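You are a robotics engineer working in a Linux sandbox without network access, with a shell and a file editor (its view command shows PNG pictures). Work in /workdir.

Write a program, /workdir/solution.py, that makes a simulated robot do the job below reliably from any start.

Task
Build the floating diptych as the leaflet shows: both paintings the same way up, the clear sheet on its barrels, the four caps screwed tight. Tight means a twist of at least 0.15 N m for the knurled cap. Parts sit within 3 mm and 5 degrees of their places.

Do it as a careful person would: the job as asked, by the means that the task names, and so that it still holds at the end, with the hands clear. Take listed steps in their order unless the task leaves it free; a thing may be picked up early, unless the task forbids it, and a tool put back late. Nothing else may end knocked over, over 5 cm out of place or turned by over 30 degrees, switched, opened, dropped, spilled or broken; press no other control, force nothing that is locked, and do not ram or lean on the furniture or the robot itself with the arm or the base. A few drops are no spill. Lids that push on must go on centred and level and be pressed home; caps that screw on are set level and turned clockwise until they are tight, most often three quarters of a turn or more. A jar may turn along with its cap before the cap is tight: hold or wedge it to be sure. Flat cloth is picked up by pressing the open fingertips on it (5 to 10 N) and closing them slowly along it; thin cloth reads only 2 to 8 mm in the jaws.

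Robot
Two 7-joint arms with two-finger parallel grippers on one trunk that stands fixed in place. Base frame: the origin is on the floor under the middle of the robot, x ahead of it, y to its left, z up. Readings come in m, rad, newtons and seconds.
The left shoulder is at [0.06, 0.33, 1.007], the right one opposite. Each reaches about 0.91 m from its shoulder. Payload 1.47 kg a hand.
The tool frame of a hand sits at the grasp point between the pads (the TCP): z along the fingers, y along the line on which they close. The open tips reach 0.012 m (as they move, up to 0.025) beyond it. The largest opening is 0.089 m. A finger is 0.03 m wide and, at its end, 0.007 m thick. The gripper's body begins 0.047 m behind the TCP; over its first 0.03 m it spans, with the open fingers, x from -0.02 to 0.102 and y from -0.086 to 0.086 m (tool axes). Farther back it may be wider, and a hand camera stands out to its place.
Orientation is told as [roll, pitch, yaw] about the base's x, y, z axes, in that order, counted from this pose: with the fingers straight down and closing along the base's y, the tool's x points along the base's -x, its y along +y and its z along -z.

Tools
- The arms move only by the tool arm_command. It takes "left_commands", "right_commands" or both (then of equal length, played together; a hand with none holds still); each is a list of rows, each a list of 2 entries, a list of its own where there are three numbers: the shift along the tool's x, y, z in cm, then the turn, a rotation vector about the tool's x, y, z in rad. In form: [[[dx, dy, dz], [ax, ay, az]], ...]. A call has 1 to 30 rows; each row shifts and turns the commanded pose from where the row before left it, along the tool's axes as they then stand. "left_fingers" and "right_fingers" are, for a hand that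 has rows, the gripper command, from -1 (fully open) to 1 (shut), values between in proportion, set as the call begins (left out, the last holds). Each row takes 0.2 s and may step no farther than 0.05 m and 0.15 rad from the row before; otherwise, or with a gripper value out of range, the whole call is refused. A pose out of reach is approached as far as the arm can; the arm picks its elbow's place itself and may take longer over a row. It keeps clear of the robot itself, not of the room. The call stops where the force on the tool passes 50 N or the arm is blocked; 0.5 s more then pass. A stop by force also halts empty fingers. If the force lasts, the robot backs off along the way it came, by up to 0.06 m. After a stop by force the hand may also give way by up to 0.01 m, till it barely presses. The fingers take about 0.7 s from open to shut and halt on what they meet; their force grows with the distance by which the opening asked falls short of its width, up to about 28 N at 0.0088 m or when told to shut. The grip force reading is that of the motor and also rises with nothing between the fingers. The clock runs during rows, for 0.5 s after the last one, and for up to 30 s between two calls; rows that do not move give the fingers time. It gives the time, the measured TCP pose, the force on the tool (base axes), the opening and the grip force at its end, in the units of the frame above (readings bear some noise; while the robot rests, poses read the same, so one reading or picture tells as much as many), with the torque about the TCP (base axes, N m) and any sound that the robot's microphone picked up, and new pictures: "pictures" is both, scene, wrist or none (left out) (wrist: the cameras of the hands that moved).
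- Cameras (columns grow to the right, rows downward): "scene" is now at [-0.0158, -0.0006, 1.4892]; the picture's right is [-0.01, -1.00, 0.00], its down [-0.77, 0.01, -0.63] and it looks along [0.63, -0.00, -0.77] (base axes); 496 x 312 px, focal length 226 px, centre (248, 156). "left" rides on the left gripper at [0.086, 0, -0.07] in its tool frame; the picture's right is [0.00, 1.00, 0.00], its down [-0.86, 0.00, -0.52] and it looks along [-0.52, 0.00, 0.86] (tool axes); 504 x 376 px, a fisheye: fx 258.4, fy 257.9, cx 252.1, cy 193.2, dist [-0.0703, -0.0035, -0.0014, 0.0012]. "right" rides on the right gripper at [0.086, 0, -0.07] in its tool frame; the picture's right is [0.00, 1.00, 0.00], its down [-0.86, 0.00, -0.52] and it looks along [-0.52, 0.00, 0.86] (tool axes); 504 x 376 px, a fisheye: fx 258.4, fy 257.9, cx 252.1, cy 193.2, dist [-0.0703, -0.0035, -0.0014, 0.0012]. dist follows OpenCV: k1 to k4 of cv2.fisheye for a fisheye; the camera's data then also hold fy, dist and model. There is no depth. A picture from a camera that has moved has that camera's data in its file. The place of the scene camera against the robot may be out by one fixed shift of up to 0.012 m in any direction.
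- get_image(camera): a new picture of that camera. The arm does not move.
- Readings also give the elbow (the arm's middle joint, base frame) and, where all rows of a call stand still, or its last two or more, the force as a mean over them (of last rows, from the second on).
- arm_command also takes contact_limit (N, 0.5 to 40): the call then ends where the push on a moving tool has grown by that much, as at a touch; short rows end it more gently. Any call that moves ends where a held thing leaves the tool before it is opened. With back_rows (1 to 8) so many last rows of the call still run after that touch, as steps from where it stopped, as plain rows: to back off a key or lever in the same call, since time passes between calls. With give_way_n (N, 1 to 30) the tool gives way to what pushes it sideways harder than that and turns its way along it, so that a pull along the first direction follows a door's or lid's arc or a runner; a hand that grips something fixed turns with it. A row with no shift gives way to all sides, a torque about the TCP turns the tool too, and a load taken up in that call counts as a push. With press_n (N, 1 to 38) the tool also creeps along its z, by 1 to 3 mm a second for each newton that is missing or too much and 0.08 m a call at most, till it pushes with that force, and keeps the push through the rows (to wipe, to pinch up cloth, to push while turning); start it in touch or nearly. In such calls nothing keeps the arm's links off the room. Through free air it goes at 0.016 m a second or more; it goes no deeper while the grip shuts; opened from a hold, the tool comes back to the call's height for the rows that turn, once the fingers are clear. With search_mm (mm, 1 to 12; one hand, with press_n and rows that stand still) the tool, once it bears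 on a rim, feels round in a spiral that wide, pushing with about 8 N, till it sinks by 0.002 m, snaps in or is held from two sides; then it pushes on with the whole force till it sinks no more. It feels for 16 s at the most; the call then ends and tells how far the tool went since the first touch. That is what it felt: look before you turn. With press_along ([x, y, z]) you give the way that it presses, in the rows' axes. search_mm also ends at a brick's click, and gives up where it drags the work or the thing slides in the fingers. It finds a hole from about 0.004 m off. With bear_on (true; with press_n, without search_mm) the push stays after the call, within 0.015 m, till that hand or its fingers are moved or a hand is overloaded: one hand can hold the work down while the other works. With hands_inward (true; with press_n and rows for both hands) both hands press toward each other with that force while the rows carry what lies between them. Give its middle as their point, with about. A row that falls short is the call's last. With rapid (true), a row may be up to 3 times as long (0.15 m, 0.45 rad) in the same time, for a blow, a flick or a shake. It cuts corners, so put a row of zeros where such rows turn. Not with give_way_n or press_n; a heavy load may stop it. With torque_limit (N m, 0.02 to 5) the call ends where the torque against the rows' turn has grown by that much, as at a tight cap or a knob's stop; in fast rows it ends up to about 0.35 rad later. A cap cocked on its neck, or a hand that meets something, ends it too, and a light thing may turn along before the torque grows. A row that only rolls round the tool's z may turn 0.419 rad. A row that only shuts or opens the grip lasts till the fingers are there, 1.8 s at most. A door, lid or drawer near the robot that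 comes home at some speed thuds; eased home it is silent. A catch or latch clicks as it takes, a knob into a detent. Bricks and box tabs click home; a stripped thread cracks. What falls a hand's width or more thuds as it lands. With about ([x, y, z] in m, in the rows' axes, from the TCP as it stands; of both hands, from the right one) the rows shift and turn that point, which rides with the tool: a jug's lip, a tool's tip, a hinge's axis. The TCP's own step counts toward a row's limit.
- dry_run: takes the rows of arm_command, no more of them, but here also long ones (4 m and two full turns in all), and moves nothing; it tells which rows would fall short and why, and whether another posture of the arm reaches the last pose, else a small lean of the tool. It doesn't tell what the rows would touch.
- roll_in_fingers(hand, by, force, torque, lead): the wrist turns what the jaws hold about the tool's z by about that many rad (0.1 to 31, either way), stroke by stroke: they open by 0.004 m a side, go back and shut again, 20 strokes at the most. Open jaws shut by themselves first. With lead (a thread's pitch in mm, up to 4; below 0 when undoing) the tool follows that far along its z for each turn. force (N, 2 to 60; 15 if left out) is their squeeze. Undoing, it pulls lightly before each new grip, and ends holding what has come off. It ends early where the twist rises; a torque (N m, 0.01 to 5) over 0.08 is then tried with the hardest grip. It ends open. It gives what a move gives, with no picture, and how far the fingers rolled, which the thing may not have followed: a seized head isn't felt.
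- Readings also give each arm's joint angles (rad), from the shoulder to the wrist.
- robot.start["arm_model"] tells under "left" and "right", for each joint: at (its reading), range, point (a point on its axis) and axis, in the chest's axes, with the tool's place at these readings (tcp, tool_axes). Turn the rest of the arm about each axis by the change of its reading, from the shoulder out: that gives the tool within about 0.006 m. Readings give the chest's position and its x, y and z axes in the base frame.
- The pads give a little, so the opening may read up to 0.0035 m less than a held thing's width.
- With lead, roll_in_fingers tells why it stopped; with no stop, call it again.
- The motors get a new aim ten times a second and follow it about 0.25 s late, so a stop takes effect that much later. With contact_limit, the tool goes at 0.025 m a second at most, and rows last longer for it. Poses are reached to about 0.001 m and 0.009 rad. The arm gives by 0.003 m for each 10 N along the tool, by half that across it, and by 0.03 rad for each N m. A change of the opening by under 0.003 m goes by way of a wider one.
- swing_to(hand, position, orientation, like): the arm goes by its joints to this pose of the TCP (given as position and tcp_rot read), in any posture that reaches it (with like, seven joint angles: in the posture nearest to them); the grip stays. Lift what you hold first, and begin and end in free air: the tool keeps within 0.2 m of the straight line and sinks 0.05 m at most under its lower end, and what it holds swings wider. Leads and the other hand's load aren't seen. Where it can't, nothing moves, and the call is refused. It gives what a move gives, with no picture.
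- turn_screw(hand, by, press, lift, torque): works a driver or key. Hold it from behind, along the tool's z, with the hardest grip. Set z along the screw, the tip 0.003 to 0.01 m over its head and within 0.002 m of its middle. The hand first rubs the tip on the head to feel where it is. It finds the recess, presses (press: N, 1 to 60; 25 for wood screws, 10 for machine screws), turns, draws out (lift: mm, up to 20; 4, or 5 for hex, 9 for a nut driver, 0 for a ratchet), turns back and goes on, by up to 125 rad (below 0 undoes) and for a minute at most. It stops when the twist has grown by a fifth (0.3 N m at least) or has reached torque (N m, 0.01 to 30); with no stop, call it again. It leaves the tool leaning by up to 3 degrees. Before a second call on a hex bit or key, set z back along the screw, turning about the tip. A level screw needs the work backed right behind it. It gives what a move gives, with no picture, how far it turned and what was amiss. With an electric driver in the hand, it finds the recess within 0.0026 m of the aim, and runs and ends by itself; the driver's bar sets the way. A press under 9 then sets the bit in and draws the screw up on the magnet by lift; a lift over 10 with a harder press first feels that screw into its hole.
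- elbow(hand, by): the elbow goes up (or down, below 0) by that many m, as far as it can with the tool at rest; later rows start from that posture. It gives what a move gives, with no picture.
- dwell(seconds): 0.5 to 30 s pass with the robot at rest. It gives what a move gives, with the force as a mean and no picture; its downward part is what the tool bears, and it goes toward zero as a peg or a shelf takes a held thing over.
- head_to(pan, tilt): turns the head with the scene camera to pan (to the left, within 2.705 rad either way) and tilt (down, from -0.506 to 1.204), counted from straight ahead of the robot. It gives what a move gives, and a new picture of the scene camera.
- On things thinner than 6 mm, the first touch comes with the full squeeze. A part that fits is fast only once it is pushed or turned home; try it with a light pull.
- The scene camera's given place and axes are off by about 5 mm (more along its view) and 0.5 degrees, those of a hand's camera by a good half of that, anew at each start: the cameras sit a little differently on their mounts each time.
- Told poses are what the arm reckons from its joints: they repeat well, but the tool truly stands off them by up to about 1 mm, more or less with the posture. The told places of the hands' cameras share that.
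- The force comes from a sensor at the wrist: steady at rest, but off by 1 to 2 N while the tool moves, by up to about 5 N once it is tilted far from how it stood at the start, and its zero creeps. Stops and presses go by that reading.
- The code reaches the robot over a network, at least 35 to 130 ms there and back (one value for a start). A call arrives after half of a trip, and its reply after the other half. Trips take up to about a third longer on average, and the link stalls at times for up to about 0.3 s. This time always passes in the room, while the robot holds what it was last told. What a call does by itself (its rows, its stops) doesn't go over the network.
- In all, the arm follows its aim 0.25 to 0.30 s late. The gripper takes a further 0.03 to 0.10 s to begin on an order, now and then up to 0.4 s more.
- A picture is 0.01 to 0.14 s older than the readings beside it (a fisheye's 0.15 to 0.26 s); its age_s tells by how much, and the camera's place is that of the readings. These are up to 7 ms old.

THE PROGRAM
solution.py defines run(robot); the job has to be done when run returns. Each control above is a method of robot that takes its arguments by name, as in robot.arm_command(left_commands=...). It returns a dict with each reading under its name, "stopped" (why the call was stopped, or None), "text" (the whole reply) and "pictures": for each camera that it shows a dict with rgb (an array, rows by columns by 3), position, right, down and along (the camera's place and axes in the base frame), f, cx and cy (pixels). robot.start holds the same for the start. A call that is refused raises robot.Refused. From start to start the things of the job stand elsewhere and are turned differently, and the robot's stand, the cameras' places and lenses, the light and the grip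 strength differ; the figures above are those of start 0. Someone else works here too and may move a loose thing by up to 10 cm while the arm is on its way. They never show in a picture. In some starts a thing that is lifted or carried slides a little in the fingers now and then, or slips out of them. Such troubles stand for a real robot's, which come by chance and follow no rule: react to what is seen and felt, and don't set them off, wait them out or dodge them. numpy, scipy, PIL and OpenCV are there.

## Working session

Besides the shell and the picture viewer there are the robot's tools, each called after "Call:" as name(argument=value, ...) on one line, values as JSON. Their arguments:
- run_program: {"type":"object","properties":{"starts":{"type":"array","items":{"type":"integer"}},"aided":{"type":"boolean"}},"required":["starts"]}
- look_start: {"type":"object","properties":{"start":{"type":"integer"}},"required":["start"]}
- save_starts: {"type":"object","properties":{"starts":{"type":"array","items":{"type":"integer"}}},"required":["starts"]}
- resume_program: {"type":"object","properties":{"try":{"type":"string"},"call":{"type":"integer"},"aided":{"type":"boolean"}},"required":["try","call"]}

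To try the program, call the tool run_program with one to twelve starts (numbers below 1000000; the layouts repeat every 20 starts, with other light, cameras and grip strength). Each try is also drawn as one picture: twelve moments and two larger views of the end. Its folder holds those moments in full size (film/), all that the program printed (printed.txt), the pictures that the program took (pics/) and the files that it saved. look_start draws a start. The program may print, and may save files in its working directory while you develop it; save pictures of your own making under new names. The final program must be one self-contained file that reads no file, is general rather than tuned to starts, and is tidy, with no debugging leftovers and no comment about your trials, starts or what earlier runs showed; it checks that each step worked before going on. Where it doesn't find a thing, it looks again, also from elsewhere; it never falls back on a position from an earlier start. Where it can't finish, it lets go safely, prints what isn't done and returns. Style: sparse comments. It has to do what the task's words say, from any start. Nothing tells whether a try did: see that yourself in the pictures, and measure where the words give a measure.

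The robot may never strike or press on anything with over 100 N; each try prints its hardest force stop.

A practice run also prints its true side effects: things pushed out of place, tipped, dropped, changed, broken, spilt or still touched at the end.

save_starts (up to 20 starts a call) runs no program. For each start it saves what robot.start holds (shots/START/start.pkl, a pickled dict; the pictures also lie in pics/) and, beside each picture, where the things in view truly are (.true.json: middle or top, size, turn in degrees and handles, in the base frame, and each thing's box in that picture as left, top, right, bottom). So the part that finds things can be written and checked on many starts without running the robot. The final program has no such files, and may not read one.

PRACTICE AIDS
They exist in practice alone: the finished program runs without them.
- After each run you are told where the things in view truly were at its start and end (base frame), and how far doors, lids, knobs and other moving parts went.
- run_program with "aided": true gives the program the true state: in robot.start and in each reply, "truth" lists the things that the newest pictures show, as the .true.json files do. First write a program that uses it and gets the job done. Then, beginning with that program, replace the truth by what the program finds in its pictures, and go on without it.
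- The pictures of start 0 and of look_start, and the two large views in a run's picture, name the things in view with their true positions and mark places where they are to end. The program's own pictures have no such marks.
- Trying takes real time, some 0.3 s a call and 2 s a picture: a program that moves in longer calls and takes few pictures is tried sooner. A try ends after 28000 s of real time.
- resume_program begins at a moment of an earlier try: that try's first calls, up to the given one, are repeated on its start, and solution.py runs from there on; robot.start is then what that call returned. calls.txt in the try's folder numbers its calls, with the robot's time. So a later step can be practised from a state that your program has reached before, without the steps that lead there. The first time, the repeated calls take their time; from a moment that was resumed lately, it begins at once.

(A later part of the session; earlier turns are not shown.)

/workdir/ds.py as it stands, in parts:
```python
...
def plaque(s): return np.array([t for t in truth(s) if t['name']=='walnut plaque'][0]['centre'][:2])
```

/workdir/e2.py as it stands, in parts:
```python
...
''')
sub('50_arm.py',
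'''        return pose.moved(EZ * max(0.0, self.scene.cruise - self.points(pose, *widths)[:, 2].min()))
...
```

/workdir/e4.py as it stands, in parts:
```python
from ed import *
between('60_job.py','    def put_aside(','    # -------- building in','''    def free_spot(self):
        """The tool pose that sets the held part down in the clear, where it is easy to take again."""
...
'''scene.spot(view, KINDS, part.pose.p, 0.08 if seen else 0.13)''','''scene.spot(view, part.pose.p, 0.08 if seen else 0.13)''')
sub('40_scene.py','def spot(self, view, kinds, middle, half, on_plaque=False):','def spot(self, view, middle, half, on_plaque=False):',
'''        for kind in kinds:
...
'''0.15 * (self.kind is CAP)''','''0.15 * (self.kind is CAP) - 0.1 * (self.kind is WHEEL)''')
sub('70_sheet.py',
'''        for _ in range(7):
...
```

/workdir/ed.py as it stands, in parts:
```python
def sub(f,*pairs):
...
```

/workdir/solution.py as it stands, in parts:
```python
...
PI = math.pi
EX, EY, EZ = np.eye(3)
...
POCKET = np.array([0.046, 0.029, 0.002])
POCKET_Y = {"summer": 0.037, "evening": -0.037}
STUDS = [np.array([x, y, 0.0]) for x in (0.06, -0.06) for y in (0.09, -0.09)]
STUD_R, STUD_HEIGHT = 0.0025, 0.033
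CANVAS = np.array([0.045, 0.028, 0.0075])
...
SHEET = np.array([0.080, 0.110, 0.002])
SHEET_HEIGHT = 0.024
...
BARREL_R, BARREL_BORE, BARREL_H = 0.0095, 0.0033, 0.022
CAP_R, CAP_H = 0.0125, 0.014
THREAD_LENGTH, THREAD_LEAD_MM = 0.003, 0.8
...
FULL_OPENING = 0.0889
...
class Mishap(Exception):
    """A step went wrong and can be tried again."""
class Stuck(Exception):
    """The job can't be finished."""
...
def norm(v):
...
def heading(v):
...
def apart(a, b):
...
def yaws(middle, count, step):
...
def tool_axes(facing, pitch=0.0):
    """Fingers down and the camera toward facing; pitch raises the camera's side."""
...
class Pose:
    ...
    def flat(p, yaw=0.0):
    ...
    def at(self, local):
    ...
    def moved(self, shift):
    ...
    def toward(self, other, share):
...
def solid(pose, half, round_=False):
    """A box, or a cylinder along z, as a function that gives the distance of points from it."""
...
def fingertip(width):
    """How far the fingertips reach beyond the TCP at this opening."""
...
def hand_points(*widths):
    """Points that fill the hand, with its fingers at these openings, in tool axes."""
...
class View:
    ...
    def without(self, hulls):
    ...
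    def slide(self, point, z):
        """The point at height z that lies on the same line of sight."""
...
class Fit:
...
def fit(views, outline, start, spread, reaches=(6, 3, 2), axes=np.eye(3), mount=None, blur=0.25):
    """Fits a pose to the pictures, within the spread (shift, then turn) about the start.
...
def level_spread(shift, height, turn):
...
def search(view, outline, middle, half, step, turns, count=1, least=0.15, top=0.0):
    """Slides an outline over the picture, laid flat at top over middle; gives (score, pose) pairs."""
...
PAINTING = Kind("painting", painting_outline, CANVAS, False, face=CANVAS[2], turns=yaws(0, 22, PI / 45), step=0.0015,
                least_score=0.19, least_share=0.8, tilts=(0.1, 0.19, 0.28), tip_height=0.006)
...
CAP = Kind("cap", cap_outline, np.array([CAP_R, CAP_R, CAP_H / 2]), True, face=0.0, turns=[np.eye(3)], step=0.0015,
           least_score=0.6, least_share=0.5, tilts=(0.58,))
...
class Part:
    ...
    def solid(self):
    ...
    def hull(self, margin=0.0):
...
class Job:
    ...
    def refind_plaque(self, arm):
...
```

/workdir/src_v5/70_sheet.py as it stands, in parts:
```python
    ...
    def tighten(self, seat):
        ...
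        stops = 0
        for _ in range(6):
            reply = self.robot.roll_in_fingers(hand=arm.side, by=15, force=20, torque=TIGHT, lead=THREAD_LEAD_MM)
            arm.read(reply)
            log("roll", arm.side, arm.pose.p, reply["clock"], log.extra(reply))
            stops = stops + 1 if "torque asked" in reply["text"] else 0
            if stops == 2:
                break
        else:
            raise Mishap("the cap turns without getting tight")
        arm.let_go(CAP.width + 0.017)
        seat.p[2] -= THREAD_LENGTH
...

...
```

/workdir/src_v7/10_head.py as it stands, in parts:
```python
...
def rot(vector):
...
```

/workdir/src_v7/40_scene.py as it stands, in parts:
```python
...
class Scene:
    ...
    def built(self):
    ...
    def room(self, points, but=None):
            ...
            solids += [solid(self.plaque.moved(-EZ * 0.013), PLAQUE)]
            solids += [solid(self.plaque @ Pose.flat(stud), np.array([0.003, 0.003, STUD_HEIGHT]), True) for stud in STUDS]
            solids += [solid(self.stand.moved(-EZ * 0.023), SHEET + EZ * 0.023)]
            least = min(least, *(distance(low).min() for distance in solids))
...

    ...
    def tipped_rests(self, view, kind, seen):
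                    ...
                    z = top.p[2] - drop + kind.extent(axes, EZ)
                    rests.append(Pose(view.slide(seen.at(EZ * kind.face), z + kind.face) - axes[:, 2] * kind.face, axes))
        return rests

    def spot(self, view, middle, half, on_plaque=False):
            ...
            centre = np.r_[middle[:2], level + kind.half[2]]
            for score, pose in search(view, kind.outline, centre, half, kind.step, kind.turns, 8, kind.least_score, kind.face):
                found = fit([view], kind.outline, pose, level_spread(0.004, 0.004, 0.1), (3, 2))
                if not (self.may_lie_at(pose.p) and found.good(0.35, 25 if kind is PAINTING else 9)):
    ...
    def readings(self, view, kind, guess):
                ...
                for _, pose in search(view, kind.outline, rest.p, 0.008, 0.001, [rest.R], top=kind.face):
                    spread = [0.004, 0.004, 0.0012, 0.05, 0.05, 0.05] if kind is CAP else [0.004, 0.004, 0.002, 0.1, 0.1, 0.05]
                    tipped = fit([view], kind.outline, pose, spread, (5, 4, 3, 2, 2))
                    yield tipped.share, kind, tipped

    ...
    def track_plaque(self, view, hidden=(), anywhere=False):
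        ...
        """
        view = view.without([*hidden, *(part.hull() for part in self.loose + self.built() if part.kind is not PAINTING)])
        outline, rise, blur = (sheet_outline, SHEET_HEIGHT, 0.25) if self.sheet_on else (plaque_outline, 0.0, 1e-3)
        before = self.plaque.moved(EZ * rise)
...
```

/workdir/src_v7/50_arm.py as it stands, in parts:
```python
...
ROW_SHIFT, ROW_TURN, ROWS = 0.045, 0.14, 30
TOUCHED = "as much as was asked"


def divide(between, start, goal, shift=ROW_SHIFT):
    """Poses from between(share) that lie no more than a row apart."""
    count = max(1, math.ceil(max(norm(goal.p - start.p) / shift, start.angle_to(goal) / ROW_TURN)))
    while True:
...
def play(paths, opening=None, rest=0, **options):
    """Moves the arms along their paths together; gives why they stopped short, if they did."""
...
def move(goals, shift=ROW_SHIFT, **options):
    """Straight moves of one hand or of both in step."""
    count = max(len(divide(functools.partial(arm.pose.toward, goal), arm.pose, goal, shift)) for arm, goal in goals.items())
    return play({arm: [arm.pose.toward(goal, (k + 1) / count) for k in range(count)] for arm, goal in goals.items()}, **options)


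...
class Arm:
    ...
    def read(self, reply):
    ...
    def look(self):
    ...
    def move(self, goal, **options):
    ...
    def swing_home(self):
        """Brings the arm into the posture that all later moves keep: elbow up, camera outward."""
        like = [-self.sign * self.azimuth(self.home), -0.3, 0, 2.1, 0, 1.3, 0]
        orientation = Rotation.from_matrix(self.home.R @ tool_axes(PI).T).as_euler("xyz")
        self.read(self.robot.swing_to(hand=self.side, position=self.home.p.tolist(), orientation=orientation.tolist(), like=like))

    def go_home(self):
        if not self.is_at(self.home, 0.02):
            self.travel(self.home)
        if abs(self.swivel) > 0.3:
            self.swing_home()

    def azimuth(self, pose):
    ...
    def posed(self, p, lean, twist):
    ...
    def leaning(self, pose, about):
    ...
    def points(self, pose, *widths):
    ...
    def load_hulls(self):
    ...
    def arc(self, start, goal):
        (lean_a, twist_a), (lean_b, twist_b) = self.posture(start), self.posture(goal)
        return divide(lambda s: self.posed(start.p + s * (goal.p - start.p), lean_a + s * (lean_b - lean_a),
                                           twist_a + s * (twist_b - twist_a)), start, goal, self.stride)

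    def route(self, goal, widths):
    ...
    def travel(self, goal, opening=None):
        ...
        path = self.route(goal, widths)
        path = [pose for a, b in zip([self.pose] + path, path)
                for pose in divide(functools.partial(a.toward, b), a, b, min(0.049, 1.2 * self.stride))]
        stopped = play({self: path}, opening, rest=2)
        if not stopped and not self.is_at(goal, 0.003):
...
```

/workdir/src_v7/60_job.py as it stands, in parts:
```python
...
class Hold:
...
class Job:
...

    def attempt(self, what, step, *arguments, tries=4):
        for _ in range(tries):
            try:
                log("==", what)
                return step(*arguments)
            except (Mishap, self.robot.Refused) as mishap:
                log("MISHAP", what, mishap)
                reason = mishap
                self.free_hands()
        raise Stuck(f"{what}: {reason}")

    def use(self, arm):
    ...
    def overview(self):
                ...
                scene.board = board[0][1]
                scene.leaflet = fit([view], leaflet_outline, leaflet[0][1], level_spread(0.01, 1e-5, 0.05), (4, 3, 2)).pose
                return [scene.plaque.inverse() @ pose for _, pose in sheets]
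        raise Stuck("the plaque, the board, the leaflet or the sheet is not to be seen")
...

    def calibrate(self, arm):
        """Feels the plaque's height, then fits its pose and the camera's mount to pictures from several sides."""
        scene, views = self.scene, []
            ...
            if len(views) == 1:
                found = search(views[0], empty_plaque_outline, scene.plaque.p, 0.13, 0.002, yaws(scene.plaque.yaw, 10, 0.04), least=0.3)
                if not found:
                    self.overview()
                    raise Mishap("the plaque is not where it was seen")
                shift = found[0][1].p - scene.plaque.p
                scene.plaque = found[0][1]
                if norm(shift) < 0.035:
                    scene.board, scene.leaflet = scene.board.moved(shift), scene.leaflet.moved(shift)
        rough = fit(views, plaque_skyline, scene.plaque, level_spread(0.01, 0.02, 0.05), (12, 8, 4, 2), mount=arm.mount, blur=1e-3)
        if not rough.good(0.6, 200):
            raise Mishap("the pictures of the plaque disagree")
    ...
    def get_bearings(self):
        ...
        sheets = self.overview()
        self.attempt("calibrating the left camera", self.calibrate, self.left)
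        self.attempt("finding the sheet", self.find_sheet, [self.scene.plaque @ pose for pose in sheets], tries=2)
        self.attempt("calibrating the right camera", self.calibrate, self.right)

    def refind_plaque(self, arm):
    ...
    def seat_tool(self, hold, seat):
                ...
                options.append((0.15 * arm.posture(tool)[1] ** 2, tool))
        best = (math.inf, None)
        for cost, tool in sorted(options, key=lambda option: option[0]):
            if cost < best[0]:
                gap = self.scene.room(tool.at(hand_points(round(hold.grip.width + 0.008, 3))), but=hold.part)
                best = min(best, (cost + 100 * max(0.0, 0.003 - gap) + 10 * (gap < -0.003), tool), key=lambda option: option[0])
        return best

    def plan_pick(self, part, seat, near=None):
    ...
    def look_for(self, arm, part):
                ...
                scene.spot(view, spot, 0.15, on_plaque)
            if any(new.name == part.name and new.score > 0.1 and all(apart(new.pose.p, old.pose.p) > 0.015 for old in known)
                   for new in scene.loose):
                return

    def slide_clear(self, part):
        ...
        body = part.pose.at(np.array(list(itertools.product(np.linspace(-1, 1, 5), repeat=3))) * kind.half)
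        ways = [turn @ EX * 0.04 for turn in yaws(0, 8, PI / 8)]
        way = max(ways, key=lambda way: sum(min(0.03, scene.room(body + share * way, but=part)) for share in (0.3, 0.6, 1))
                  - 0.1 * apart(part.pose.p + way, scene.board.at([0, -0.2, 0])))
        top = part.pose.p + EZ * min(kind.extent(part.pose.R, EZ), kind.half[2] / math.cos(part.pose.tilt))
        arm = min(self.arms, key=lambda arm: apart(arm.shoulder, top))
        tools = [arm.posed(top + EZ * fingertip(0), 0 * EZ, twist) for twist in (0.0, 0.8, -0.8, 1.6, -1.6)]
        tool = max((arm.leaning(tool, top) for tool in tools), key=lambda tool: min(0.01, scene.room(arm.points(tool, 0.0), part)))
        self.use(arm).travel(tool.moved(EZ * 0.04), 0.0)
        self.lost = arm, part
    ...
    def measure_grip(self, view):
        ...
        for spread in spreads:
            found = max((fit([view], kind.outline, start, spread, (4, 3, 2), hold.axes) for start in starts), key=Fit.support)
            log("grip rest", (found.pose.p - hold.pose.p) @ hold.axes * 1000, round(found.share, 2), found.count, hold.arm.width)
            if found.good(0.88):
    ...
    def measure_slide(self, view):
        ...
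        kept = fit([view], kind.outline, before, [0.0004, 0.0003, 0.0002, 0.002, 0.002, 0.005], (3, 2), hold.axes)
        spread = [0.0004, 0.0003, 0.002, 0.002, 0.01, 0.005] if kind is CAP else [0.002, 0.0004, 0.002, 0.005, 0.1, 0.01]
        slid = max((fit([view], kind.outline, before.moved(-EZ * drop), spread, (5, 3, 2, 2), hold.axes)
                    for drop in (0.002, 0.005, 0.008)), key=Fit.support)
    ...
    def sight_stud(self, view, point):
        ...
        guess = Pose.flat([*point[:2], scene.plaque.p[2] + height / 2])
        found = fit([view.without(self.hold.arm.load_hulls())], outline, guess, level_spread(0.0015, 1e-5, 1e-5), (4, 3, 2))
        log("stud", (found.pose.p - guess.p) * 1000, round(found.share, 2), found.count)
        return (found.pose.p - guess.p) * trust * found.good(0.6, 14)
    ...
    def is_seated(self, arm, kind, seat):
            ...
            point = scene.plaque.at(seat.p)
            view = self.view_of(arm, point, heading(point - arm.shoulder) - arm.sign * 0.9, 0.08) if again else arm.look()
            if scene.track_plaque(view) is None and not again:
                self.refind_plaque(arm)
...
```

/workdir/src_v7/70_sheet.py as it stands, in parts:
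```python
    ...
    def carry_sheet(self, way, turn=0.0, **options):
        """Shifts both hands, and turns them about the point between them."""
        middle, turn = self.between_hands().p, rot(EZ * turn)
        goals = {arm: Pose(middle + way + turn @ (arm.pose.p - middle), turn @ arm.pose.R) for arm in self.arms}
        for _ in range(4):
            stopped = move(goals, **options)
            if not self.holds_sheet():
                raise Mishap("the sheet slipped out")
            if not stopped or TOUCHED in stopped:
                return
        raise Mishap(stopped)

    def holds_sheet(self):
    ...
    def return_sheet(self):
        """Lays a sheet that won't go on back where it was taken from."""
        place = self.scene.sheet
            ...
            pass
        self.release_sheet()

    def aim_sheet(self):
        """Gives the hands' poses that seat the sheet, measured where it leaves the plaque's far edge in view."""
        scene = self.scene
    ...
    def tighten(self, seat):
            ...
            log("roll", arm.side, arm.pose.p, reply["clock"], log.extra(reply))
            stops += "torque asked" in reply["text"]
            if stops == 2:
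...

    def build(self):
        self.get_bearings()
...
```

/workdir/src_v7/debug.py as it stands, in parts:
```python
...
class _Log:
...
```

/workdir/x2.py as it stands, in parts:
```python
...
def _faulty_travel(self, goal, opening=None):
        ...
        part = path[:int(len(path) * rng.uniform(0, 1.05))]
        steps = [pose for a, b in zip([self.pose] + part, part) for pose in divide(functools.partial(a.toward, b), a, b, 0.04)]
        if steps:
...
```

```bash
cd /workdir && for s in 110 111 112 113 114 115 116 117 118 119; do echo $s $(grep -c swing_to runs/023_start$s/calls.txt) $(wc -l < runs/023_start$s/calls.txt) $(tail -1 runs/023_start$s/calls.txt); done; head -30 runs/023_start113/log.txt | cut -c1-220; grep -n swing_to runs/023_start113/calls.txt | tr '\n' ' '
```

```text
110 15 341 341 989.9 s arm_command
111 10 324 324 896.4 s arm_command
112 11 321 321 960.8 s arm_command
113 26 311 311 841.9 s arm_command
114 10 286 286 811.2 s arm_command
115 8 297 297 865.8 s arm_command
116 26 293 293 814.8 s arm_command
117 25 301 301 842.8 s arm_command
118 9 289 289 850.1 s arm_command
119 30 336 336 899.4 s arm_command
3 overview 0.8468 (0.6672) (0.6787) ((0.43 [0.5432 0.3281 0.7960]) (0.32 [0.5432 0.2521 0.7960]) (0.26 [0.6192 0.1081 0.7960]))
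3 == calibrating the left camera
5    move ((l [0.6186 -0.0145 0.9659] (-0.8 -0.8 -1.1) 3 (-0.1 0.2 0.2) 0.0888 q (0.46 0.71 0.17)))  12.4 
6    pic 1 left
8    move ((l [0.5468 0.0528 0.8778] (-0.1 0.5 0.8) 6 (0.1 -0.1 0) 0.0888 q (0.64 0.39 -0.14)))  17.2 
9    pic 2 left
11    move ((l [0.5545 -0.0410 0.8412] (0.4 0 -0.8) 5 (0.1 0.2 0) 0.0888 q (0.48 0.64 0.21)))  22 
12    pic 3 left
14    move ((l [0.5124 -0.0043 0.8771] (0.2 -0.1 0.1) 5 (0.2 -0.1 -0.1) 0.0888 q (0.13 0.46 0.58)))  26.7 
15    pic 4 left
17    move ((l [0.5537 0.0593 0.8425] (-0.4 0.3 0.5) 8 (0.1 -0.2 0.1) 0.0888 q (0.3 0.46 0.22)))  31.4 
18    pic 5 left
19    move ((l [0.5337 0.1093 0.8441] (-0.1 -0.4 -0.3) 1 (0 0 0.1) 0.0155 q (0.32 0.33 0.12)))  33.5 
20    move ((l [0.5331 0.1104 0.8075] (-0.7 0.7 0.2) 8 (-0.1 0 -0.1) 0.0155 q (0.33 0.39 0.12)))  34.7 
21    move ((l [0.5349 0.1092 0.7918] (1.1 -0.5 16.5) 1 (-0.1 -0.1 0.4) 0.0155 q (0.33 0.43 0.11))) {'contact_limit': 3} 36.8 stopped in row 8 (left hand): TOUCH; the commanded pose now lies on th
22    move ((l [0.5340 0.1096 0.8443] (-0.9 0.4 -0.1) 2 (-0.1 0.3 0.2) 0.0155 q (0.32 0.33 0.12)))  37.9 
22 calibrate left [0.5339 0.0197 0.7659] [0.5338 0.0197 0.7664] [-0.7290 -0.3961 0.8852] 0.96 [0.4 2.5 0.1 0.2 2.7 -1.0]
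22 == finding the sheet
24    move ((l [0.5644 0.3190 0.9113] (1.1 -0.7 0.9) 4 (0.1 -0.1 0) 0.0884 q (0.04 0.17 -0.02)))  40.7 
25    pic 6 left
25 sheet [0.5241 0.3192 0.7952] 0 1 124
25 == calibrating the right camera
26    move ((l [0.3003 0.5293 1.0284] (0.3 -0.6 1.4) 6 (-0.2 0 0) 0.0884 q (-0.27 -0.61 -0.33)))  43.5 
28    move ((r [0.5994 0.0672 0.9651] (1.2 -0 -1.3) 3 (-0.1 0.2 -0.1) 0.0888 q (0.53 0.8 0.21)))  48.4 
29    pic 7 right
31    move ((r [0.5458 -0.0081 0.8769] (-0.6 -0.5 0.5) 4 (0.2 0.3 -0.1) 0.0888 q (0.67 0.46 -0.1)))  53.3 
32    pic 8 right
34    move ((r [0.5502 0.0861 0.8418] (0.3 -0 0.4) 2 (-0.1 0.2 -0.3) 0.0888 q (0.53 0.73 0.24)))  58 
35    pic 9 right
37    move ((r [0.5068 0.0462 0.8770] (-0.3 0.6 0.6) 4 (0.1 0.4 -0.1) 0.0888 q (0.19 0.55 0.63)))  62.7 
1:1 3.2 s swing_to 2:2 6.2 s swing_to 4:4 8.4 s swing_to 7:7 13.4 s swing_to 10:10 18.1 s swing_to 13:13 22.9 s swing_to 16:16 27.6 s swing_to 23:23 38.7 s swing_to 27:27 44.4 s swing_to 30:30 49.4 s swing_to 33:33 54.2 s swing_to 36:36 58.9 s swing_to 39:39 63.6 s swing_to 46:46 74.9 s swing_to 49:49 80.0 s swing_to 52:52 82.9 s swing_to 55:55 86.0 s swing_to 58:58 88.9 s swing_to 61:61 96.1 s swing_to 64:64 99.2 s swing_to 85:85 130.7 s swing_to 102:102 159.3 s swing_to 119:119 192.3 s swing_to 135:135 215.8 s swing_to 151:151 241.9 s swing_to 170:170 270.7 s swing_to 
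```

```bash
cd /workdir && cat > e8.py <<'EOF'
from ed import *
sub('40_scene.py',
"""            solids += [solid(self.plaque @ Pose.flat(stud), np.array([0.003, 0.003, STUD_HEIGHT]), True) for stud in STUDS]
""",
"""            post = np.array([0.003, 0.003, STUD_HEIGHT])
            solids += [solid(self.plaque @ Pose.flat(stud), post, round_=True) for stud in STUDS]
""",
"""                    rests.append(Pose(view.slide(seen.at(EZ * kind.face), z + kind.face) - axes[:, 2] * kind.face, axes))
""",
"""                    face = view.slide(seen.at(EZ * kind.face), z + kind.face)
                    rests.append(Pose(face - axes[:, 2] * kind.face, axes))
""",
"""            for score, pose in search(view, kind.outline, centre, half, kind.step, kind.turns, 8, kind.least_score, kind.face):
""",
"""            hits = search(view, kind.outline, centre, half, kind.step, kind.turns, 8, kind.least_score, kind.face)
            for score, pose in hits:
""",
"""                    spread = [0.004, 0.004, 0.0012, 0.05, 0.05, 0.05] if kind is CAP else [0.004, 0.004, 0.002, 0.1, 0.1, 0.05]
                    tipped = fit([view], kind.outline, pose, spread, (5, 4, 3, 2, 2))
""",
"""                    rise, tilt = (0.0012, 0.05) if kind is CAP else (0.002, 0.1)
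                    tipped = fit([view], kind.outline, pose, [0.004, 0.004, rise, tilt, tilt, 0.05], (5, 4, 3, 2, 2))
""",
"""        view = view.without([*hidden, *(part.hull() for part in self.loose + self.built() if part.kind is not PAINTING)])
""",
"""        small = [part.hull() for part in self.loose + self.built() if part.kind is not PAINTING]
        view = view.without([*hidden, *small])
""")
sub('50_arm.py',
"""def divide(between, start, goal, shift=ROW_SHIFT):
    \"\"\"Poses from between(share) that lie no more than a row apart.\"\"\"
""",
"""def divide(start, goal, shift, between=None):
    \"\"\"Poses no more than a row apart, on the straight way or else from between(share).\"\"\"
    between = between or functools.partial(start.toward, goal)
""",
"""    count = max(len(divide(functools.partial(arm.pose.toward, goal), arm.pose, goal, shift)) for arm, goal in goals.items())
    return play({arm: [arm.pose.toward(goal, (k + 1) / count) for k in range(count)] for arm, goal in goals.items()}, **options)
""",
"""    count = max(len(divide(arm.pose, goal, shift)) for arm, goal in goals.items())
    shares = np.arange(1, count + 1) / count
    return play({arm: [arm.pose.toward(goal, share) for share in shares] for arm, goal in goals.items()}, **options)
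""",
"""        orientation = Rotation.from_matrix(self.home.R @ tool_axes(PI).T).as_euler("xyz")
        self.read(self.robot.swing_to(hand=self.side, position=self.home.p.tolist(), orientation=orientation.tolist(), like=like))
""",
"""        orientation = Rotation.from_matrix(self.home.R @ tool_axes(PI).T).as_euler("xyz").tolist()
        reply = self.robot.swing_to(hand=self.side, position=self.home.p.tolist(), orientation=orientation, like=like)
        self.read(reply)
""",
"""            self.travel(self.home)
        if abs(self.swivel) > 0.3:
            self.swing_home()
""",
"""            self.travel(self.home)
            if abs(self.swivel) > 0.3:
                self.swing_home()
""",
"""        return divide(lambda s: self.posed(start.p + s * (goal.p - start.p), lean_a + s * (lean_b - lean_a),
                                           twist_a + s * (twist_b - twist_a)), start, goal, self.stride)
""",
"""        return divide(start, goal, self.stride, lambda s: self.posed(
            start.p + s * (goal.p - start.p), lean_a + s * (lean_b - lean_a), twist_a + s * (twist_b - twist_a)))
""",
"""        path = [pose for a, b in zip([self.pose] + path, path)
                for pose in divide(functools.partial(a.toward, b), a, b, min(0.049, 1.2 * self.stride))]
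""",
"""        shift = min(0.049, 1.2 * self.stride)
        path = [pose for a, b in zip([self.pose] + path, path) for pose in divide(a, b, shift)]
""")
sub('60_job.py',
"""                scene.leaflet = fit([view], leaflet_outline, leaflet[0][1], level_spread(0.01, 1e-5, 0.05), (4, 3, 2)).pose
""",
"""                spread = level_spread(0.01, 1e-5, 0.05)
                scene.leaflet = fit([view], leaflet_outline, leaflet[0][1], spread, (4, 3, 2)).pose
""",
"""                found = search(views[0], empty_plaque_outline, scene.plaque.p, 0.13, 0.002, yaws(scene.plaque.yaw, 10, 0.04), least=0.3)
                if not found:
                    self.overview()
                    raise Mishap("the plaque is not where it was seen")
                shift = found[0][1].p - scene.plaque.p
                scene.plaque = found[0][1]
                if norm(shift) < 0.035:
                    scene.board, scene.leaflet = scene.board.moved(shift), scene.leaflet.moved(shift)
        rough = fit(views, plaque_skyline, scene.plaque, level_spread(0.01, 0.02, 0.05), (12, 8, 4, 2), mount=arm.mount, blur=1e-3)
""",
"""                self.sight_plaque(views[0])
        rough = fit(views, plaque_skyline, scene.plaque, level_spread(0.01, 0.02, 0.05), (12, 8, 4, 2),
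                    mount=arm.mount, blur=1e-3)
""",
"""    def calibrate(self, arm):
""",
"""    def sight_plaque(self, view):
        \"\"\"Finds the empty plaque with a hand camera; a small shift is the head camera's error, and common to all.\"\"\"
        scene = self.scene
        turns = yaws(scene.plaque.yaw, 10, 0.04)
        found = search(view, empty_plaque_outline, scene.plaque.p, 0.13, 0.002, turns, least=0.3)
        if not found:
            self.overview()
            raise Mishap("the plaque is not where it was seen")
        shift = found[0][1].p - scene.plaque.p
        scene.plaque = found[0][1]
        if norm(shift) < 0.035:
            scene.board, scene.leaflet = scene.board.moved(shift), scene.leaflet.moved(shift)

    def calibrate(self, arm):
""",
"""        best = (math.inf, None)
        for cost, tool in sorted(options, key=lambda option: option[0]):
            if cost < best[0]:
                gap = self.scene.room(tool.at(hand_points(round(hold.grip.width + 0.008, 3))), but=hold.part)
                best = min(best, (cost + 100 * max(0.0, 0.003 - gap) + 10 * (gap < -0.003), tool), key=lambda option: option[0])
        return best
""",
"""        least, best = math.inf, None
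        for cost, tool in sorted(options, key=lambda option: option[0]):
            if cost < least:
                gap = self.scene.room(tool.at(hand_points(round(hold.grip.width + 0.008, 3))), but=hold.part)
                cost += 100 * max(0.0, 0.003 - gap) + 10 * (gap < -0.003)
            if cost < least:
                least, best = cost, tool
        return least, best
""",
"""            if any(new.name == part.name and new.score > 0.1 and all(apart(new.pose.p, old.pose.p) > 0.015 for old in known)
                   for new in scene.loose):
                return
""",
"""            likely = [new for new in scene.loose if new.name == part.name and new.score > 0.1]
            if any(all(apart(new.pose.p, old.pose.p) > 0.015 for old in known) for new in likely):
                return
""",
"""        ways = [turn @ EX * 0.04 for turn in yaws(0, 8, PI / 8)]
        way = max(ways, key=lambda way: sum(min(0.03, scene.room(body + share * way, but=part)) for share in (0.3, 0.6, 1))
                  - 0.1 * apart(part.pose.p + way, scene.board.at([0, -0.2, 0])))
""",
"""
        def openness(way):
            room = sum(min(0.03, scene.room(body + share * way, but=part)) for share in (0.3, 0.6, 1))
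            return room - 0.1 * apart(part.pose.p + way, scene.board.at([0, -0.2, 0]))

        way = max((turn @ EX * 0.04 for turn in yaws(0, 8, PI / 8)), key=openness)
""",
"""        tools = [arm.posed(top + EZ * fingertip(0), 0 * EZ, twist) for twist in (0.0, 0.8, -0.8, 1.6, -1.6)]
        tool = max((arm.leaning(tool, top) for tool in tools), key=lambda tool: min(0.01, scene.room(arm.points(tool, 0.0), part)))
""",
"""        tools = [arm.leaning(arm.posed(top + EZ * fingertip(0), 0 * EZ, twist), top)
                 for twist in (0.0, 0.8, -0.8, 1.6, -1.6)]
        tool = max(tools, key=lambda tool: min(0.01, scene.room(arm.points(tool, 0.0), but=part)))
""",
"""            found = max((fit([view], kind.outline, start, spread, (4, 3, 2), hold.axes) for start in starts), key=Fit.support)
""",
"""            fits = [fit([view], kind.outline, start, spread, (4, 3, 2), hold.axes) for start in starts]
            found = max(fits, key=Fit.support)
""",
"""        spread = [0.0004, 0.0003, 0.002, 0.002, 0.01, 0.005] if kind is CAP else [0.002, 0.0004, 0.002, 0.005, 0.1, 0.01]
""",
"""        spread = [0.002, 0.0004, 0.002, 0.005, 0.1, 0.01]
        if kind is CAP:
            spread = [0.0004, 0.0003, 0.002, 0.002, 0.01, 0.005]
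""",
"""        found = fit([view.without(self.hold.arm.load_hulls())], outline, guess, level_spread(0.0015, 1e-5, 1e-5), (4, 3, 2))
""",
"""        view = view.without(self.hold.arm.load_hulls())
        found = fit([view], outline, guess, level_spread(0.0015, 1e-5, 1e-5), (4, 3, 2))
""",
"""            view = self.view_of(arm, point, heading(point - arm.shoulder) - arm.sign * 0.9, 0.08) if again else arm.look()
""",
"""            sideways = heading(point - arm.shoulder) - arm.sign * 0.9
            view = self.view_of(arm, point, sideways, 0.08) if again else arm.look()
""",
"""    def attempt(self, what, step, *arguments, tries=4):
        for _ in range(tries):
            try:
                log("==", what)
                return step(*arguments)
            except (Mishap, self.robot.Refused) as mishap:
                log("MISHAP", what, mishap)
                reason = mishap
                self.free_hands()
        raise Stuck(f"{what}: {reason}")
""",
"""    def attempt(self, what, tries, step, *arguments):
        for _ in range(tries):
            try:
                log("==", what)
                return step(*arguments)
            except (Mishap, self.robot.Refused) as mishap:
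                log("MISHAP", what, mishap)
                print(f"Trouble with {what}: {mishap}.")
                self.free_hands()
        raise Stuck(f"{what} failed {tries} times")
""",
"""        self.attempt("calibrating the left camera", self.calibrate, self.left)
        self.attempt("finding the sheet", self.find_sheet, [self.scene.plaque @ pose for pose in sheets], tries=2)
        self.attempt("calibrating the right camera", self.calibrate, self.right)
""",
"""        self.attempt("calibrating the left camera", 4, self.calibrate, self.left)
        self.attempt("finding the sheet", 2, self.find_sheet, [self.scene.plaque @ pose for pose in sheets])
        self.attempt("calibrating the right camera", 4, self.calibrate, self.right)
""")
between('70_sheet.py','    def build(self):',None,'''    def steps(self):
        """The leaflet's steps in their order, as arguments for attempt."""
        for name, y in POCKET_Y.items():
            yield f"setting the {name} painting", 8, self.install, name, Pose.flat([0, y, CANVAS[2] - 2 * POCKET[2]])
        for number, stud in enumerate(STUDS, 1):
            yield f"setting barrel {number}", 8, self.install, "barrel", Pose.flat(stud + EZ * BARREL_H / 2)
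        yield "laying the sheet", 4, self.install_sheet
        for number, stud in enumerate(STUDS, 1):
            height = SHEET_HEIGHT + SHEET[2] + THREAD_LENGTH + CAP_H / 2
            yield f"screwing on cap {number}", 10, self.screw_on, Pose.flat(stud + EZ * height)

    def stand_clear(self):
        self.free_hands()
        for arm in self.arms:
            if self.scene.leaflet is not None:
                arm.travel(arm.home, FULL_OPENING)


def run(robot):
    job = Job(robot)
    to_do = list(job.steps())
    try:
        job.get_bearings()
        while to_do:
            job.attempt(*to_do[0])
            del to_do[0]
        print("The diptych is built.")
    except (Stuck, Mishap, robot.Refused) as trouble:
        print(f"Stopped, as {trouble}. Not done: {', '.join(step[0] for step in to_do)}.")
    try:
        job.stand_clear()
    except (Mishap, robot.Refused) as trouble:
        print(f"The hands could not be taken all the way back: {trouble}.")
    log.truth("end")
''')
EOF
python e8.py && sed -i 's/for pose in divide(functools.partial(a.toward, b), a, b, 0.04)\]/for pose in divide(a, b, 0.04)]/' x2.py && python build.py final && awk 'length>120 {print FILENAME": "FNR": "length": "$0}' solution.py; python chk.py | grep -v "unused local"; cat sm.py; cat lg.sh
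```

```text
1845 lines
unused globals ['run']
long lines 0
import sys,glob,re
for d in sorted(glob.glob(f'/workdir/runs/{sys.argv[1]}_start*')):
    L=open(d+'/log.txt').read().split('\n')
    out=[];n=0;cur=''
    for l in L:
        m=re.match(r'\d+ == (.*)',l)
        if m:
            if n: out.append(f'{cur}{n}')
            n=0;t=m.group(1);cur='P' if 'painting' in t else 'B' if 'barrel' in t else 'S' if 'sheet' in t else 'C'
        if re.match(r'\d+ probe',l): n+=1
    rolls=[];r=0
    for l in L:
        m=re.search(r'fingers rolled: (-?[\d.]+)',l)
        if m: r+=float(m.group(1))
        if m and 'stopped' in l: rolls.append(round(r,1));r=0
    sw=max([abs(float(x)) for l in L for x in re.findall(r' q \(\S+ \S+ ([-\d.]+)\)',l)] or [0])
    print(d.split('start')[-1],' '.join(out),'rolls',rolls,'swivel',sw,'surveys',sum(' survey ' in l for l in L),'aside',sum(' aside ' in l for l in L))
    for l in L:
        if re.search('MISHAP|SOUND|CRASH|SLID|Error',l): print('    ',l[:150])
#!/bin/bash
# lg.sh run start [from] [to] : condensed log
awk -v a=${3:-0} -v b=${4:-9999} '$1>=a && $1<=b' runs/$1_start$2/log.txt | grep -v " read \|   move\|   pic" | cut -c1-${W:-200}
```

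```bash
cd /workdir && cat > x5.py <<'EOF'


_hover, _over_cap, _aim = Job.hover, Job.over_cap, Job.aim_sheet
_shifts = {"n": 0}


def _misplace(job, chance, most):
    rng = _faults["rng"]
    if rng is not None and _shifts["n"] < 4 and rng.random() < chance:
        _shifts["n"] += 1
        way = rot(EZ * rng.uniform(0, 2 * PI)) @ EX * rng.uniform(0.008, most)
        turn = rng.uniform(-0.15, 0.15)
        job.scene.plaque = Pose(job.scene.plaque.p + way, rot(EZ * turn) @ job.scene.plaque.R)
        log("FAULT belief", way * 1000, turn)


def _faulty_hover(self, seat):
    _misplace(self, 0.2, 0.08)
    return _hover(self, seat)


def _faulty_over_cap(self, seat):
    _misplace(self, 0.15, 0.08)
    return _over_cap(self, seat)


def _faulty_aim(self):
    _misplace(self, 0.4, 0.05)
    return _aim(self)


Job.hover, Job.over_cap, Job.aim_sheet = _faulty_hover, _faulty_over_cap, _faulty_aim
EOF
grep -l "sheet has been moved" runs/*/log.txt | head; grep -h MISHAP runs/0{1[0-9],2[0-9]}_*/log.txt | sed 's/^[0-9]* MISHAP//' | cut -c1-110 | sed 's/row [0-9]*//' | sort | uniq -c | sort -rn | head -40
```

```text
     34  setting a barrel the barrel can't be made out
     18  setting a barrel injected drop
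     12  setting a cap injected drop
     12  setting a barrel the barrel can't be brought into a good grip
     11  setting the summer painting the summer can't be made out
      9  setting the summer painting no summer is to be seen that a hand can get at
      8  setting a cap the seat is out of reach with this grip
      6  setting a cap the cap can't be made out in the fingers
      5  setting the evening painting no hand can get at the evening
      5  setting a cap the hand fell short
      5  setting a barrel no barrel is to be seen that a hand can get at
      4  tightening a cap the fingers met something at the cap
      4  setting the summer painting injected drop
      4  setting a cap stopped in  (right hand): the held thing left the tool; the commanded pose is now the mea
      4  calibrating the right camera the plaque was not felt where it was seen
      3  setting a barrel the fingers missed the barrel
      3  setting a barrel the barrel slipped out
      3  setting a barrel stopped in  (right hand): the held thing left the tool; the commanded pose is now the 
      3  laying the sheet the clear sheet is not to be seen
      2  setting the summer painting the fingers met something on the way down
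      2  setting the summer painting stopped in  (right hand): the held thing left the tool; the commanded pose 
      2  setting the evening painting the evening is not on its seat
      2  setting the evening painting no evening is to be seen that a hand can get at
      2  setting a cap the fingers missed the cap
      2  setting a cap the cap won't go in
      2  setting a cap the cap slipped out
      2  setting a cap the cap is not on its seat
      2  screwing a cap on the fingers missed the cap
      1  setting the summer painting the summer can't be made out in the fingers
      1  setting the summer painting the fingers missed the summer
      1  setting the summer painting stopped in  (right hand): the held thing left the tool; the commanded pose i
      1  setting the evening painting the fingers missed the evening
      1  setting a cap the cap can't be made out
      1  setting a cap no cap is to be seen that a hand can get at
      1  setting a barrel the fingers met something on the way down
      1  setting a barrel the barrel can't be made out in the fingers
      1  setting a barrel stopped in  (right hand): the held thing left the tool; the commanded pose is now the m
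      1  screwing a cap on stopped in  (right hand): the held thing left the tool; the commanded pose is now the
      1  laying the sheet the sheet won't go over the studs
      1  laying the sheet the sheet slipped out
```

```bash
cd /workdir && grep -l "sheet slipped out\|won't go over the studs\|clear sheet is not to be seen" runs/*/log.txt; for f in $(grep -l "sheet slipped out" runs/*/log.txt); do n=$(grep -n "sheet slipped out" $f | head -1 | cut -d: -f1); sed -n "$((n-14)),$((n+30))p" $f | cut -c1-330; cat $(dirname $f)/printed.txt; done
```

```text
runs/010_start46/log.txt
runs/011_start44/log.txt
149    pic 41 left
149 sheet [0.4742 0.4199 0.7951] 0.003 0.99 127
150    move ((l [0.4732 0.5708 0.8656] (-0.5 0.1 0.3) 5 (0.1 -0.6 0.4) 0.0336))  247.8 
151    move ((r [0.4727 0.2689 0.8520] (-1.9 -0.2 -2.7) 6 (0.1 0.6 -0.2) 0.0332) ((0.846 0.724 0.077 1.553 1.108 0.464 -0.044) ()))  252.6 
152    move ((r [0.4751 0.2690 0.8549] (0.5 -0.1 0.2) 7 (0.2 0.1 -0.3) 0.0332))  254 
153    move ((l [0.4742 0.5670 0.8409] (0.5 -0.2 -0.5) 8 (0.1 -0.5 0.5) 0.0336) (r [0.4742 0.2725 0.8408] (-0.4 -0.1 -0.6) 5 (0 0 -0.4) 0.0332))  255.2 
154    pic 42 left
155    pic 43 right
155 see_sheet [1.6 0.6 2.0] [1.0437 -1.2027 -0.1378] 0.77 216 (([0.0284 -0.0064 -0.0007] 0.99) ([-0.3992 0.6154 0.0001] 0.62))
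156    move ((l [0.4747 0.5574 0.8331] (-0.7 0.2 0.3) 3 (0.2 -0.4 0.4) 0.0336) (r [0.4763 0.2848 0.8335] (0.1 0.9 0.7) 2 (0.2 0.1 -0.2) 0.0332))  256.4 
157    move ((l [0.4764 0.5359 0.8117] (1 -0.1 0.1) 3 (-0.2 -0.6 0.5) 0.0336) (r [0.4762 0.3047 0.8106] (0.1 -0.4 -1) 3 (0.1 0.4 -0.1) 0.0332)) {'contact_limit': 5} 258.4 
158    move ((l [0.4757 0.5367 0.8116] (-0.7 0.8 -0.1) 4 (0.1 2.2 0.5) 0.0124) (r [0.4764 0.3036 0.8112] (0.2 -1.1 0.6) 3 (-0.1 -2.4 -0.2) 0.0144))  260.5 
159    move ((l [0.4757 0.5368 0.8411] (0 0.1 -0.5) 2 (0.4 1.7 -0.9) 0.0124) (r [0.4770 0.3041 0.8411] (0.6 0.5 -0.1) 2 (-0.3 -1.9 -0.6) 0.0144))  261.7 
160    move ((l [0.4837 0.2890 0.8415] (-1.5 51.9 0.4) 7 (-1.2 1 -1.3) 0.012) (r [0.4833 0.0534 0.8414] (-2.6 49 0.3) 7 (-0.4 -2.6 -1.9) 0.0128))  264.5 stopped in row 12 (left hand): the held thing left the tool; the comma
160 MISHAP laying the sheet the sheet slipped out
161    move ((l [0.4849 0.2895 0.8423] (1.2 0.5 0.1) 9 (0 2.2 -0.4) 0.0116) (r [0.4844 0.0531 0.8416] (1.1 -0.3 -0.5) 8 (0 -2.3 -0.6) 0.0132))  266 stopped in row 1 (right hand): the held thing left the tool; the comma
162    move ((l [0.4850 0.2881 0.8421] (0.1 -1.4 -0.2) 0 (0.1 -0.3 -0.3) 0.024) (r [0.4840 0.0543 0.8414] (-0.4 1.2 -0.2) 3 (0.1 0.4 -1.2) 0.0232))  267.6 
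163    move ((l [0.4848 0.3199 0.8745] (-0.1 0.2 0.3) 2 (-0.1 -0.6 0.4) 0.0236) (r [0.4834 0.0224 0.8731] (-0.7 -0.1 -0.2) 1 (0 0.6 -0.7) 0.0232))  269 
163 == laying the sheet
164    move ((r [0.3015 -0.5307 1.0270] (1.6 -0.8 0) 7 (-0.1 0.7 -0.1) 0.0232))  272.8 
165    move ((l [0.5138 0.4203 0.9119] (0.5 -0.4 -0.2) 3 (-0.4 0.2 0.2) 0.0888))  275 
166    pic 44 left
166 sheet [0.4215 0.3563 0.8002] -0.001 0.42 46
167    move ((l [0.4550 0.3570 0.9120] (-0.3 0.3 -0.1) 3 (0 0.2 0.3) 0.0888))  276.5 
168    pic 45 left
168 sheet [0.3942 0.3814 0.7972] 0.002 0.37 50
168 MISHAP laying the sheet the clear sheet is not to be seen
168 == laying the sheet
169    move ((l [0.5132 0.4208 0.9120] (-0.1 0.1 -0.1) 2 (-0.2 0.2 0.4) 0.0888))  278 
170    pic 46 left
170 sheet [0.4217 0.3566 0.8005] -0.002 0.42 46
171    move ((l [0.4531 0.3565 0.9119] (-0.2 -0.2 -0.2) 7 (-0.2 0.1 0.4) 0.0888))  279.6 
172    pic 47 left
172 sheet [0.3914 0.3566 0.7954] -0.004 0.4 42
172 MISHAP laying the sheet the clear sheet is not to be seen
172 == laying the sheet
173    move ((l [0.5131 0.4202 0.9117] (-0.2 -0.5 -0.4) 3 (0 0.2 -0.1) 0.0888))  281.1 
174    pic 48 left
174 sheet [0.4202 0.3564 0.7998] -0.002 0.43 47
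175    move ((l [0.4511 0.3571 0.9121] (-0.1 -0.1 -0) 6 (-0.1 0.1 0.1) 0.0888))  282.6 
176    pic 49 left
176 sheet [0.3906 0.3562 0.7950] -0 0.38 41
176 MISHAP laying the sheet the clear sheet is not to be seen
177    move ((l [0.3005 0.5305 1.0278] (0.6 0.4 0.8) 4 (-0.1 0.3 0.3) 0.0888))  285 
178    move ((r [0.2996 -0.5297 1.0269] (-0.3 0.2 -0.1) 5 (-0.1 0.8 -0.5) 0.0888))  286.2 
Not finished, stopped at laying the sheet: the clear sheet is not to be seen.
```

```bash
cd /workdir && grep -H "left the tool" runs/0{11,12,13,14,15,16,19,23}_*/log.txt | grep "   move" | grep "(l \[.*(r \[" | cut -c1-300; echo; grep -H "see_sheet" runs/023_*/log.txt | cut -c1-150 | head -50
```

```text
runs/023_start110/log.txt:198 see_sheet [0.0076 0.0525 0.4588] [0.3633 -0.2341 0.9051] 0.8 226 (([-0.1662 -0.0089 -0.0008] 1) ([0.1020 0.2969 -0.0000]
runs/023_start110/log.txt:206 see_sheet [-0.1 -0.3 1.7] [-8.4 -6.1 1.6] 0.82 198 (([-0.1971 -0.0109 -0.0008] 0.9) ([0.2833 0.3076 -0.0002] 0.76))
runs/023_start110/log.txt:210 see_sheet [0.0139 -0.2659 -0.1872] [-1.4 1.1 0.4] 0.8 193 (([-0.2498 0.0874 -0.0008] 0.88) ([0.4194 0.2760 -0.0003] 0.78
runs/023_start111/log.txt:181 see_sheet [0.7289 -0.3526 1.1287] [0.0 -3.9 1.9] 0.8 225 (([-0.0498 -0.0087 -0.0007] 0.99) ([0.0067 0.2041 -0.0002] 0.61
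runs/023_start111/log.txt:189 see_sheet [0.8 0.7 1.3] [-17.7 -3.0 3.6] 0.87 209 (([-0.1630 0.0387 -0.0006] 0.89) ([0.2585 0.2327 -0.0002] 0.78))
runs/023_start112/log.txt:182 see_sheet [0.8456 0.0128 0.7099] [1.0561 -0.9453 0.3699] 0.81 229 (([0.0357 -0.0672 -0.0006] 1) ([0.1016 0.1916 -0.0005]
runs/023_start112/log.txt:190 see_sheet [0.0243 0.2658 1.1010] [-2.7 -1.3 0.9] 0.83 198 (([-0.2348 0.0469 -0.0005] 0.85) ([0.3869 0.2112 -0.0005] 0.82
runs/023_start112/log.txt:194 see_sheet [0.0565 -0.0340 -0.1046] [-2.9 -0.4 -0.3] 0.83 197 (([-0.1195 0.0001 -0.0005] 0.86) ([0.2360 0.1999 -0.0004] 0
runs/023_start113/log.txt:177 see_sheet [1.0 -1.5 0.5] [0.0 -1.3 -1.9] 0.76 213 (([0.2393 -0.1081 -0.0002] 1) ([-0.1395 -0.4139 -0.0011] 0.61))
runs/023_start113/log.txt:185 see_sheet [0.8828 -1.1968 0.4517] [-18.1 2.2 -1.6] 0.81 198 (([0.0199 -0.2127 -0.0001] 0.85) ([0.0776 -0.1528 -0.0009] 0
runs/023_start113/log.txt:189 see_sheet [0.0694 -0.3597 -0.2271] [-1.2 1.5 -0.2] 0.81 198 (([0.0204 -0.2527 -0.0002] 0.86) ([-0.1000 -0.1160 -0.0009] 
runs/023_start114/log.txt:152 see_sheet [0.4886 -0.2888 -0.4009] [-0.9 -1.9 -4.2] 0.71 200 (([0.6791 -0.1544 -0.0006] 1) ([-0.6452 0.2105 -0.0002] 0.6
runs/023_start114/log.txt:160 see_sheet [0.4791 0.3260 0.8986] [-6.2 -5.3 -2.0] 0.83 200 (([0.3895 -0.3331 -0.0005] 0.93) ([-0.1800 0.0179 -0.0005] 0.
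runs/023_start115/log.txt:159 see_sheet [0.7 0.8 1.8] [-0.2 -1.4 0.8] 0.8 225 (([-0.1122 -0.0043 -0.0006] 0.99) ([-0.0326 0.4262 -0.0001] 0.62))
runs/023_start115/log.txt:167 see_sheet [0.6 0.6 1.7] [-13.9 -4.0 2.0] 0.86 208 (([-0.1207 -0.0553 -0.0004] 0.93) ([0.1593 0.1232 -0.0005] 0.76))
runs/023_start115/log.txt:171 see_sheet [0.0111 -0.3029 -0.0422] [-1.6 1.1 0.4] 0.88 214 (([-0.1861 0.0233 -0.0005] 0.95) ([0.3214 0.1966 -0.0006] 0.8
runs/023_start116/log.txt:172 see_sheet [0.5785 -0.6170 0.5336] [-1.7 -1.6 -2.9] 0.81 228 (([0.2996 -0.1098 -0.0005] 1) ([-0.2887 0.0203 -0.0004] 0.62
runs/023_start116/log.txt:180 see_sheet [0.6747 0.3210 0.4786] [-23.1 -0.8 -3.9] 0.83 200 (([0.3175 -0.1521 -0.0004] 0.77) ([-0.4100 -0.1347 -0.0002] 
runs/023_start116/log.txt:184 see_sheet [0.0762 -0.2450 -0.1173] [-3.6 0.6 -0.2] 0.6 147 (([0.5399 -0.2450 -0.0004] 0.77) ([-0.8389 -0.2831 -0.0003] 0
runs/023_start117/log.txt:167 see_sheet [0.8566 -0.7527 0.9228] [-0.3 -1.6 1.4] 0.8 225 (([-0.1562 -0.0208 -0.0004] 1) ([0.2619 0.1717 -0.0003] 0.6))
runs/023_start117/log.txt:175 see_sheet [1.1547 -0.3690 0.8267] [-1.0 -0.2 -2.4] 0.83 201 (([-0.0015 -0.0496 -0.0001] 0.88) ([0.0130 0.0666 -0.0004] 0
runs/023_start117/log.txt:179 see_sheet [-0.0625 0.1482 -0.0603] [0.9569 -0.0654 -0.4703] 0.85 205 (([-0.0267 0.0007 -0.0002] 0.87) ([0.0715 0.0949 -0
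runs/023_start118/log.txt:159 see_sheet [0.3543 -0.1872 0.5066] [2.1 -3.9 -0.5] 0.81 227 (([-0.0102 -0.0482 -0.0002] 1) ([0.0383 -0.0351 -0.0005] 0.61
runs/023_start118/log.txt:167 see_sheet [0.2211 0.6364 -0.1640] [-28.2 -6.9 3.7] 0.8 195 (([0.0545 -0.0859 -0.0001] 0.93) ([-0.0838 -0.0881 -0.0003] 0
runs/023_start119/log.txt:192 see_sheet [0.3234 -0.3877 -0.1586] [0.8 -0.5 -2.3] 0.8 226 (([0.1909 -0.0460 -0.0006] 1) ([-0.2739 0.1795 -0.0004] 0.61)
runs/023_start119/log.txt:200 see_sheet [0.0469 -0.7337 0.8755] [-9.2 -1.8 -1.4] 0.82 197 (([0.0602 -0.1130 -0.0003] 0.81) ([-0.0066 0.0939 -0.0004] 0grep: runs/012_*/log.txt: No such file or directory
grep: runs/013_*/log.txt: No such file or directory
```

```bash
cd /workdir && ls runs | tr '\n' ' '; echo; for d in runs/*_start46; do echo $d; cat $d/printed.txt | tail -3; grep -n "left the tool" $d/log.txt | cut -c1-260; done
```

```text
002_start1 003_start7 004_start0 005_start7 006_start7 007_start7 008_start0 008_start10 008_start12 008_start13 008_start15 008_start17 008_start19 008_start2 008_start3 008_start5 008_start8 008_start9 009_start27 009_start36 009_start38 010_start42 010_start44 010_start46 010_start47 010_start56 010_start58 011_start42 011_start44 011_start46 011_start52 011_start58 011_start59 011_start60 011_start63 012_start58 013_start58 014_start41 014_start42 014_start52 014_start59 014_start60 014_start63 015_start1002 015_start1006 015_start1010 015_start1016 016_start1020 016_start1023 016_start1024 016_start1027 016_start1029 016_start1032 016_start1034 016_start1038 017_start1024 018_start1023 019_start100 019_start101 019_start102 019_start103 019_start104 019_start105 019_start106 019_start107 019_start108 019_start109 020_start103 021_start103 022_start103 023_start110 023_start111 023_start112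 023_start113 023_start114 023_start115 023_start116 023_start117 023_start118 023_start119 
runs/010_start46
Not finished, stopped at laying the sheet: the clear sheet is not to be seen.
281:160    move ((l [0.4837 0.2890 0.8415] (-1.5 51.9 0.4) 7 (-1.2 1 -1.3) 0.012) (r [0.4833 0.0534 0.8414] (-2.6 49 0.3) 7 (-0.4 -2.6 -1.9) 0.0128))  264.5 stopped in row 12 (left hand): the held thing left the tool; the comma
283:161    move ((l [0.4849 0.2895 0.8423] (1.2 0.5 0.1) 9 (0 2.2 -0.4) 0.0116) (r [0.4844 0.0531 0.8416] (1.1 -0.3 -0.5) 8 (0 -2.3 -0.6) 0.0132))  266 stopped in row 1 (right hand): the held thing left the tool; the comma
runs/011_start46
The diptych is built.
```

```bash
cd /workdir && cat > e9.py <<'EOF'
from ed import *
sub('70_sheet.py',
"""        for _ in range(4):
            stopped = move(goals, **options)
            if not self.holds_sheet():
                raise Mishap("the sheet slipped out")
            if not stopped or TOUCHED in stopped:
                return
        raise Mishap(stopped)
""",
"""        for _ in range(6):
            stopped = move(goals, **options)
            if not self.holds_sheet():
                raise Mishap("the sheet slipped out")
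            if not stopped or TOUCHED in stopped:
                return
            if SLIPPED not in stopped:
                break
        raise Mishap(stopped)
""",
"""            pass
        self.release_sheet()
""",
"""            pass
        self.release_sheet()
        self.refind_plaque(self.right)
""",
'''"""Lays a sheet that won't go on back where it was taken from."""''',
'''"""Lays a sheet that won't go on back where it was taken from, and finds the plaque anew."""''',
'''"""Shifts both hands, and turns them about the point between them."""''',
'''"""Shifts both hands, and turns them about the point between them, for as long as they cradle the sheet."""''')
sub('50_arm.py','TOUCHED = "as much as was asked"\n','TOUCHED, SLIPPED, TWISTED = "as much as was asked", "left the tool", "torque asked"\n')
sub('70_sheet.py','stops += "torque asked" in reply["text"]','stops += TWISTED in reply["text"]')
EOF
python e9.py && python build.py && cat x2.py x5.py >> solution.py && python -c "compile(open('solution.py').read(),'s','exec')"
```

```text
1957 lines
```

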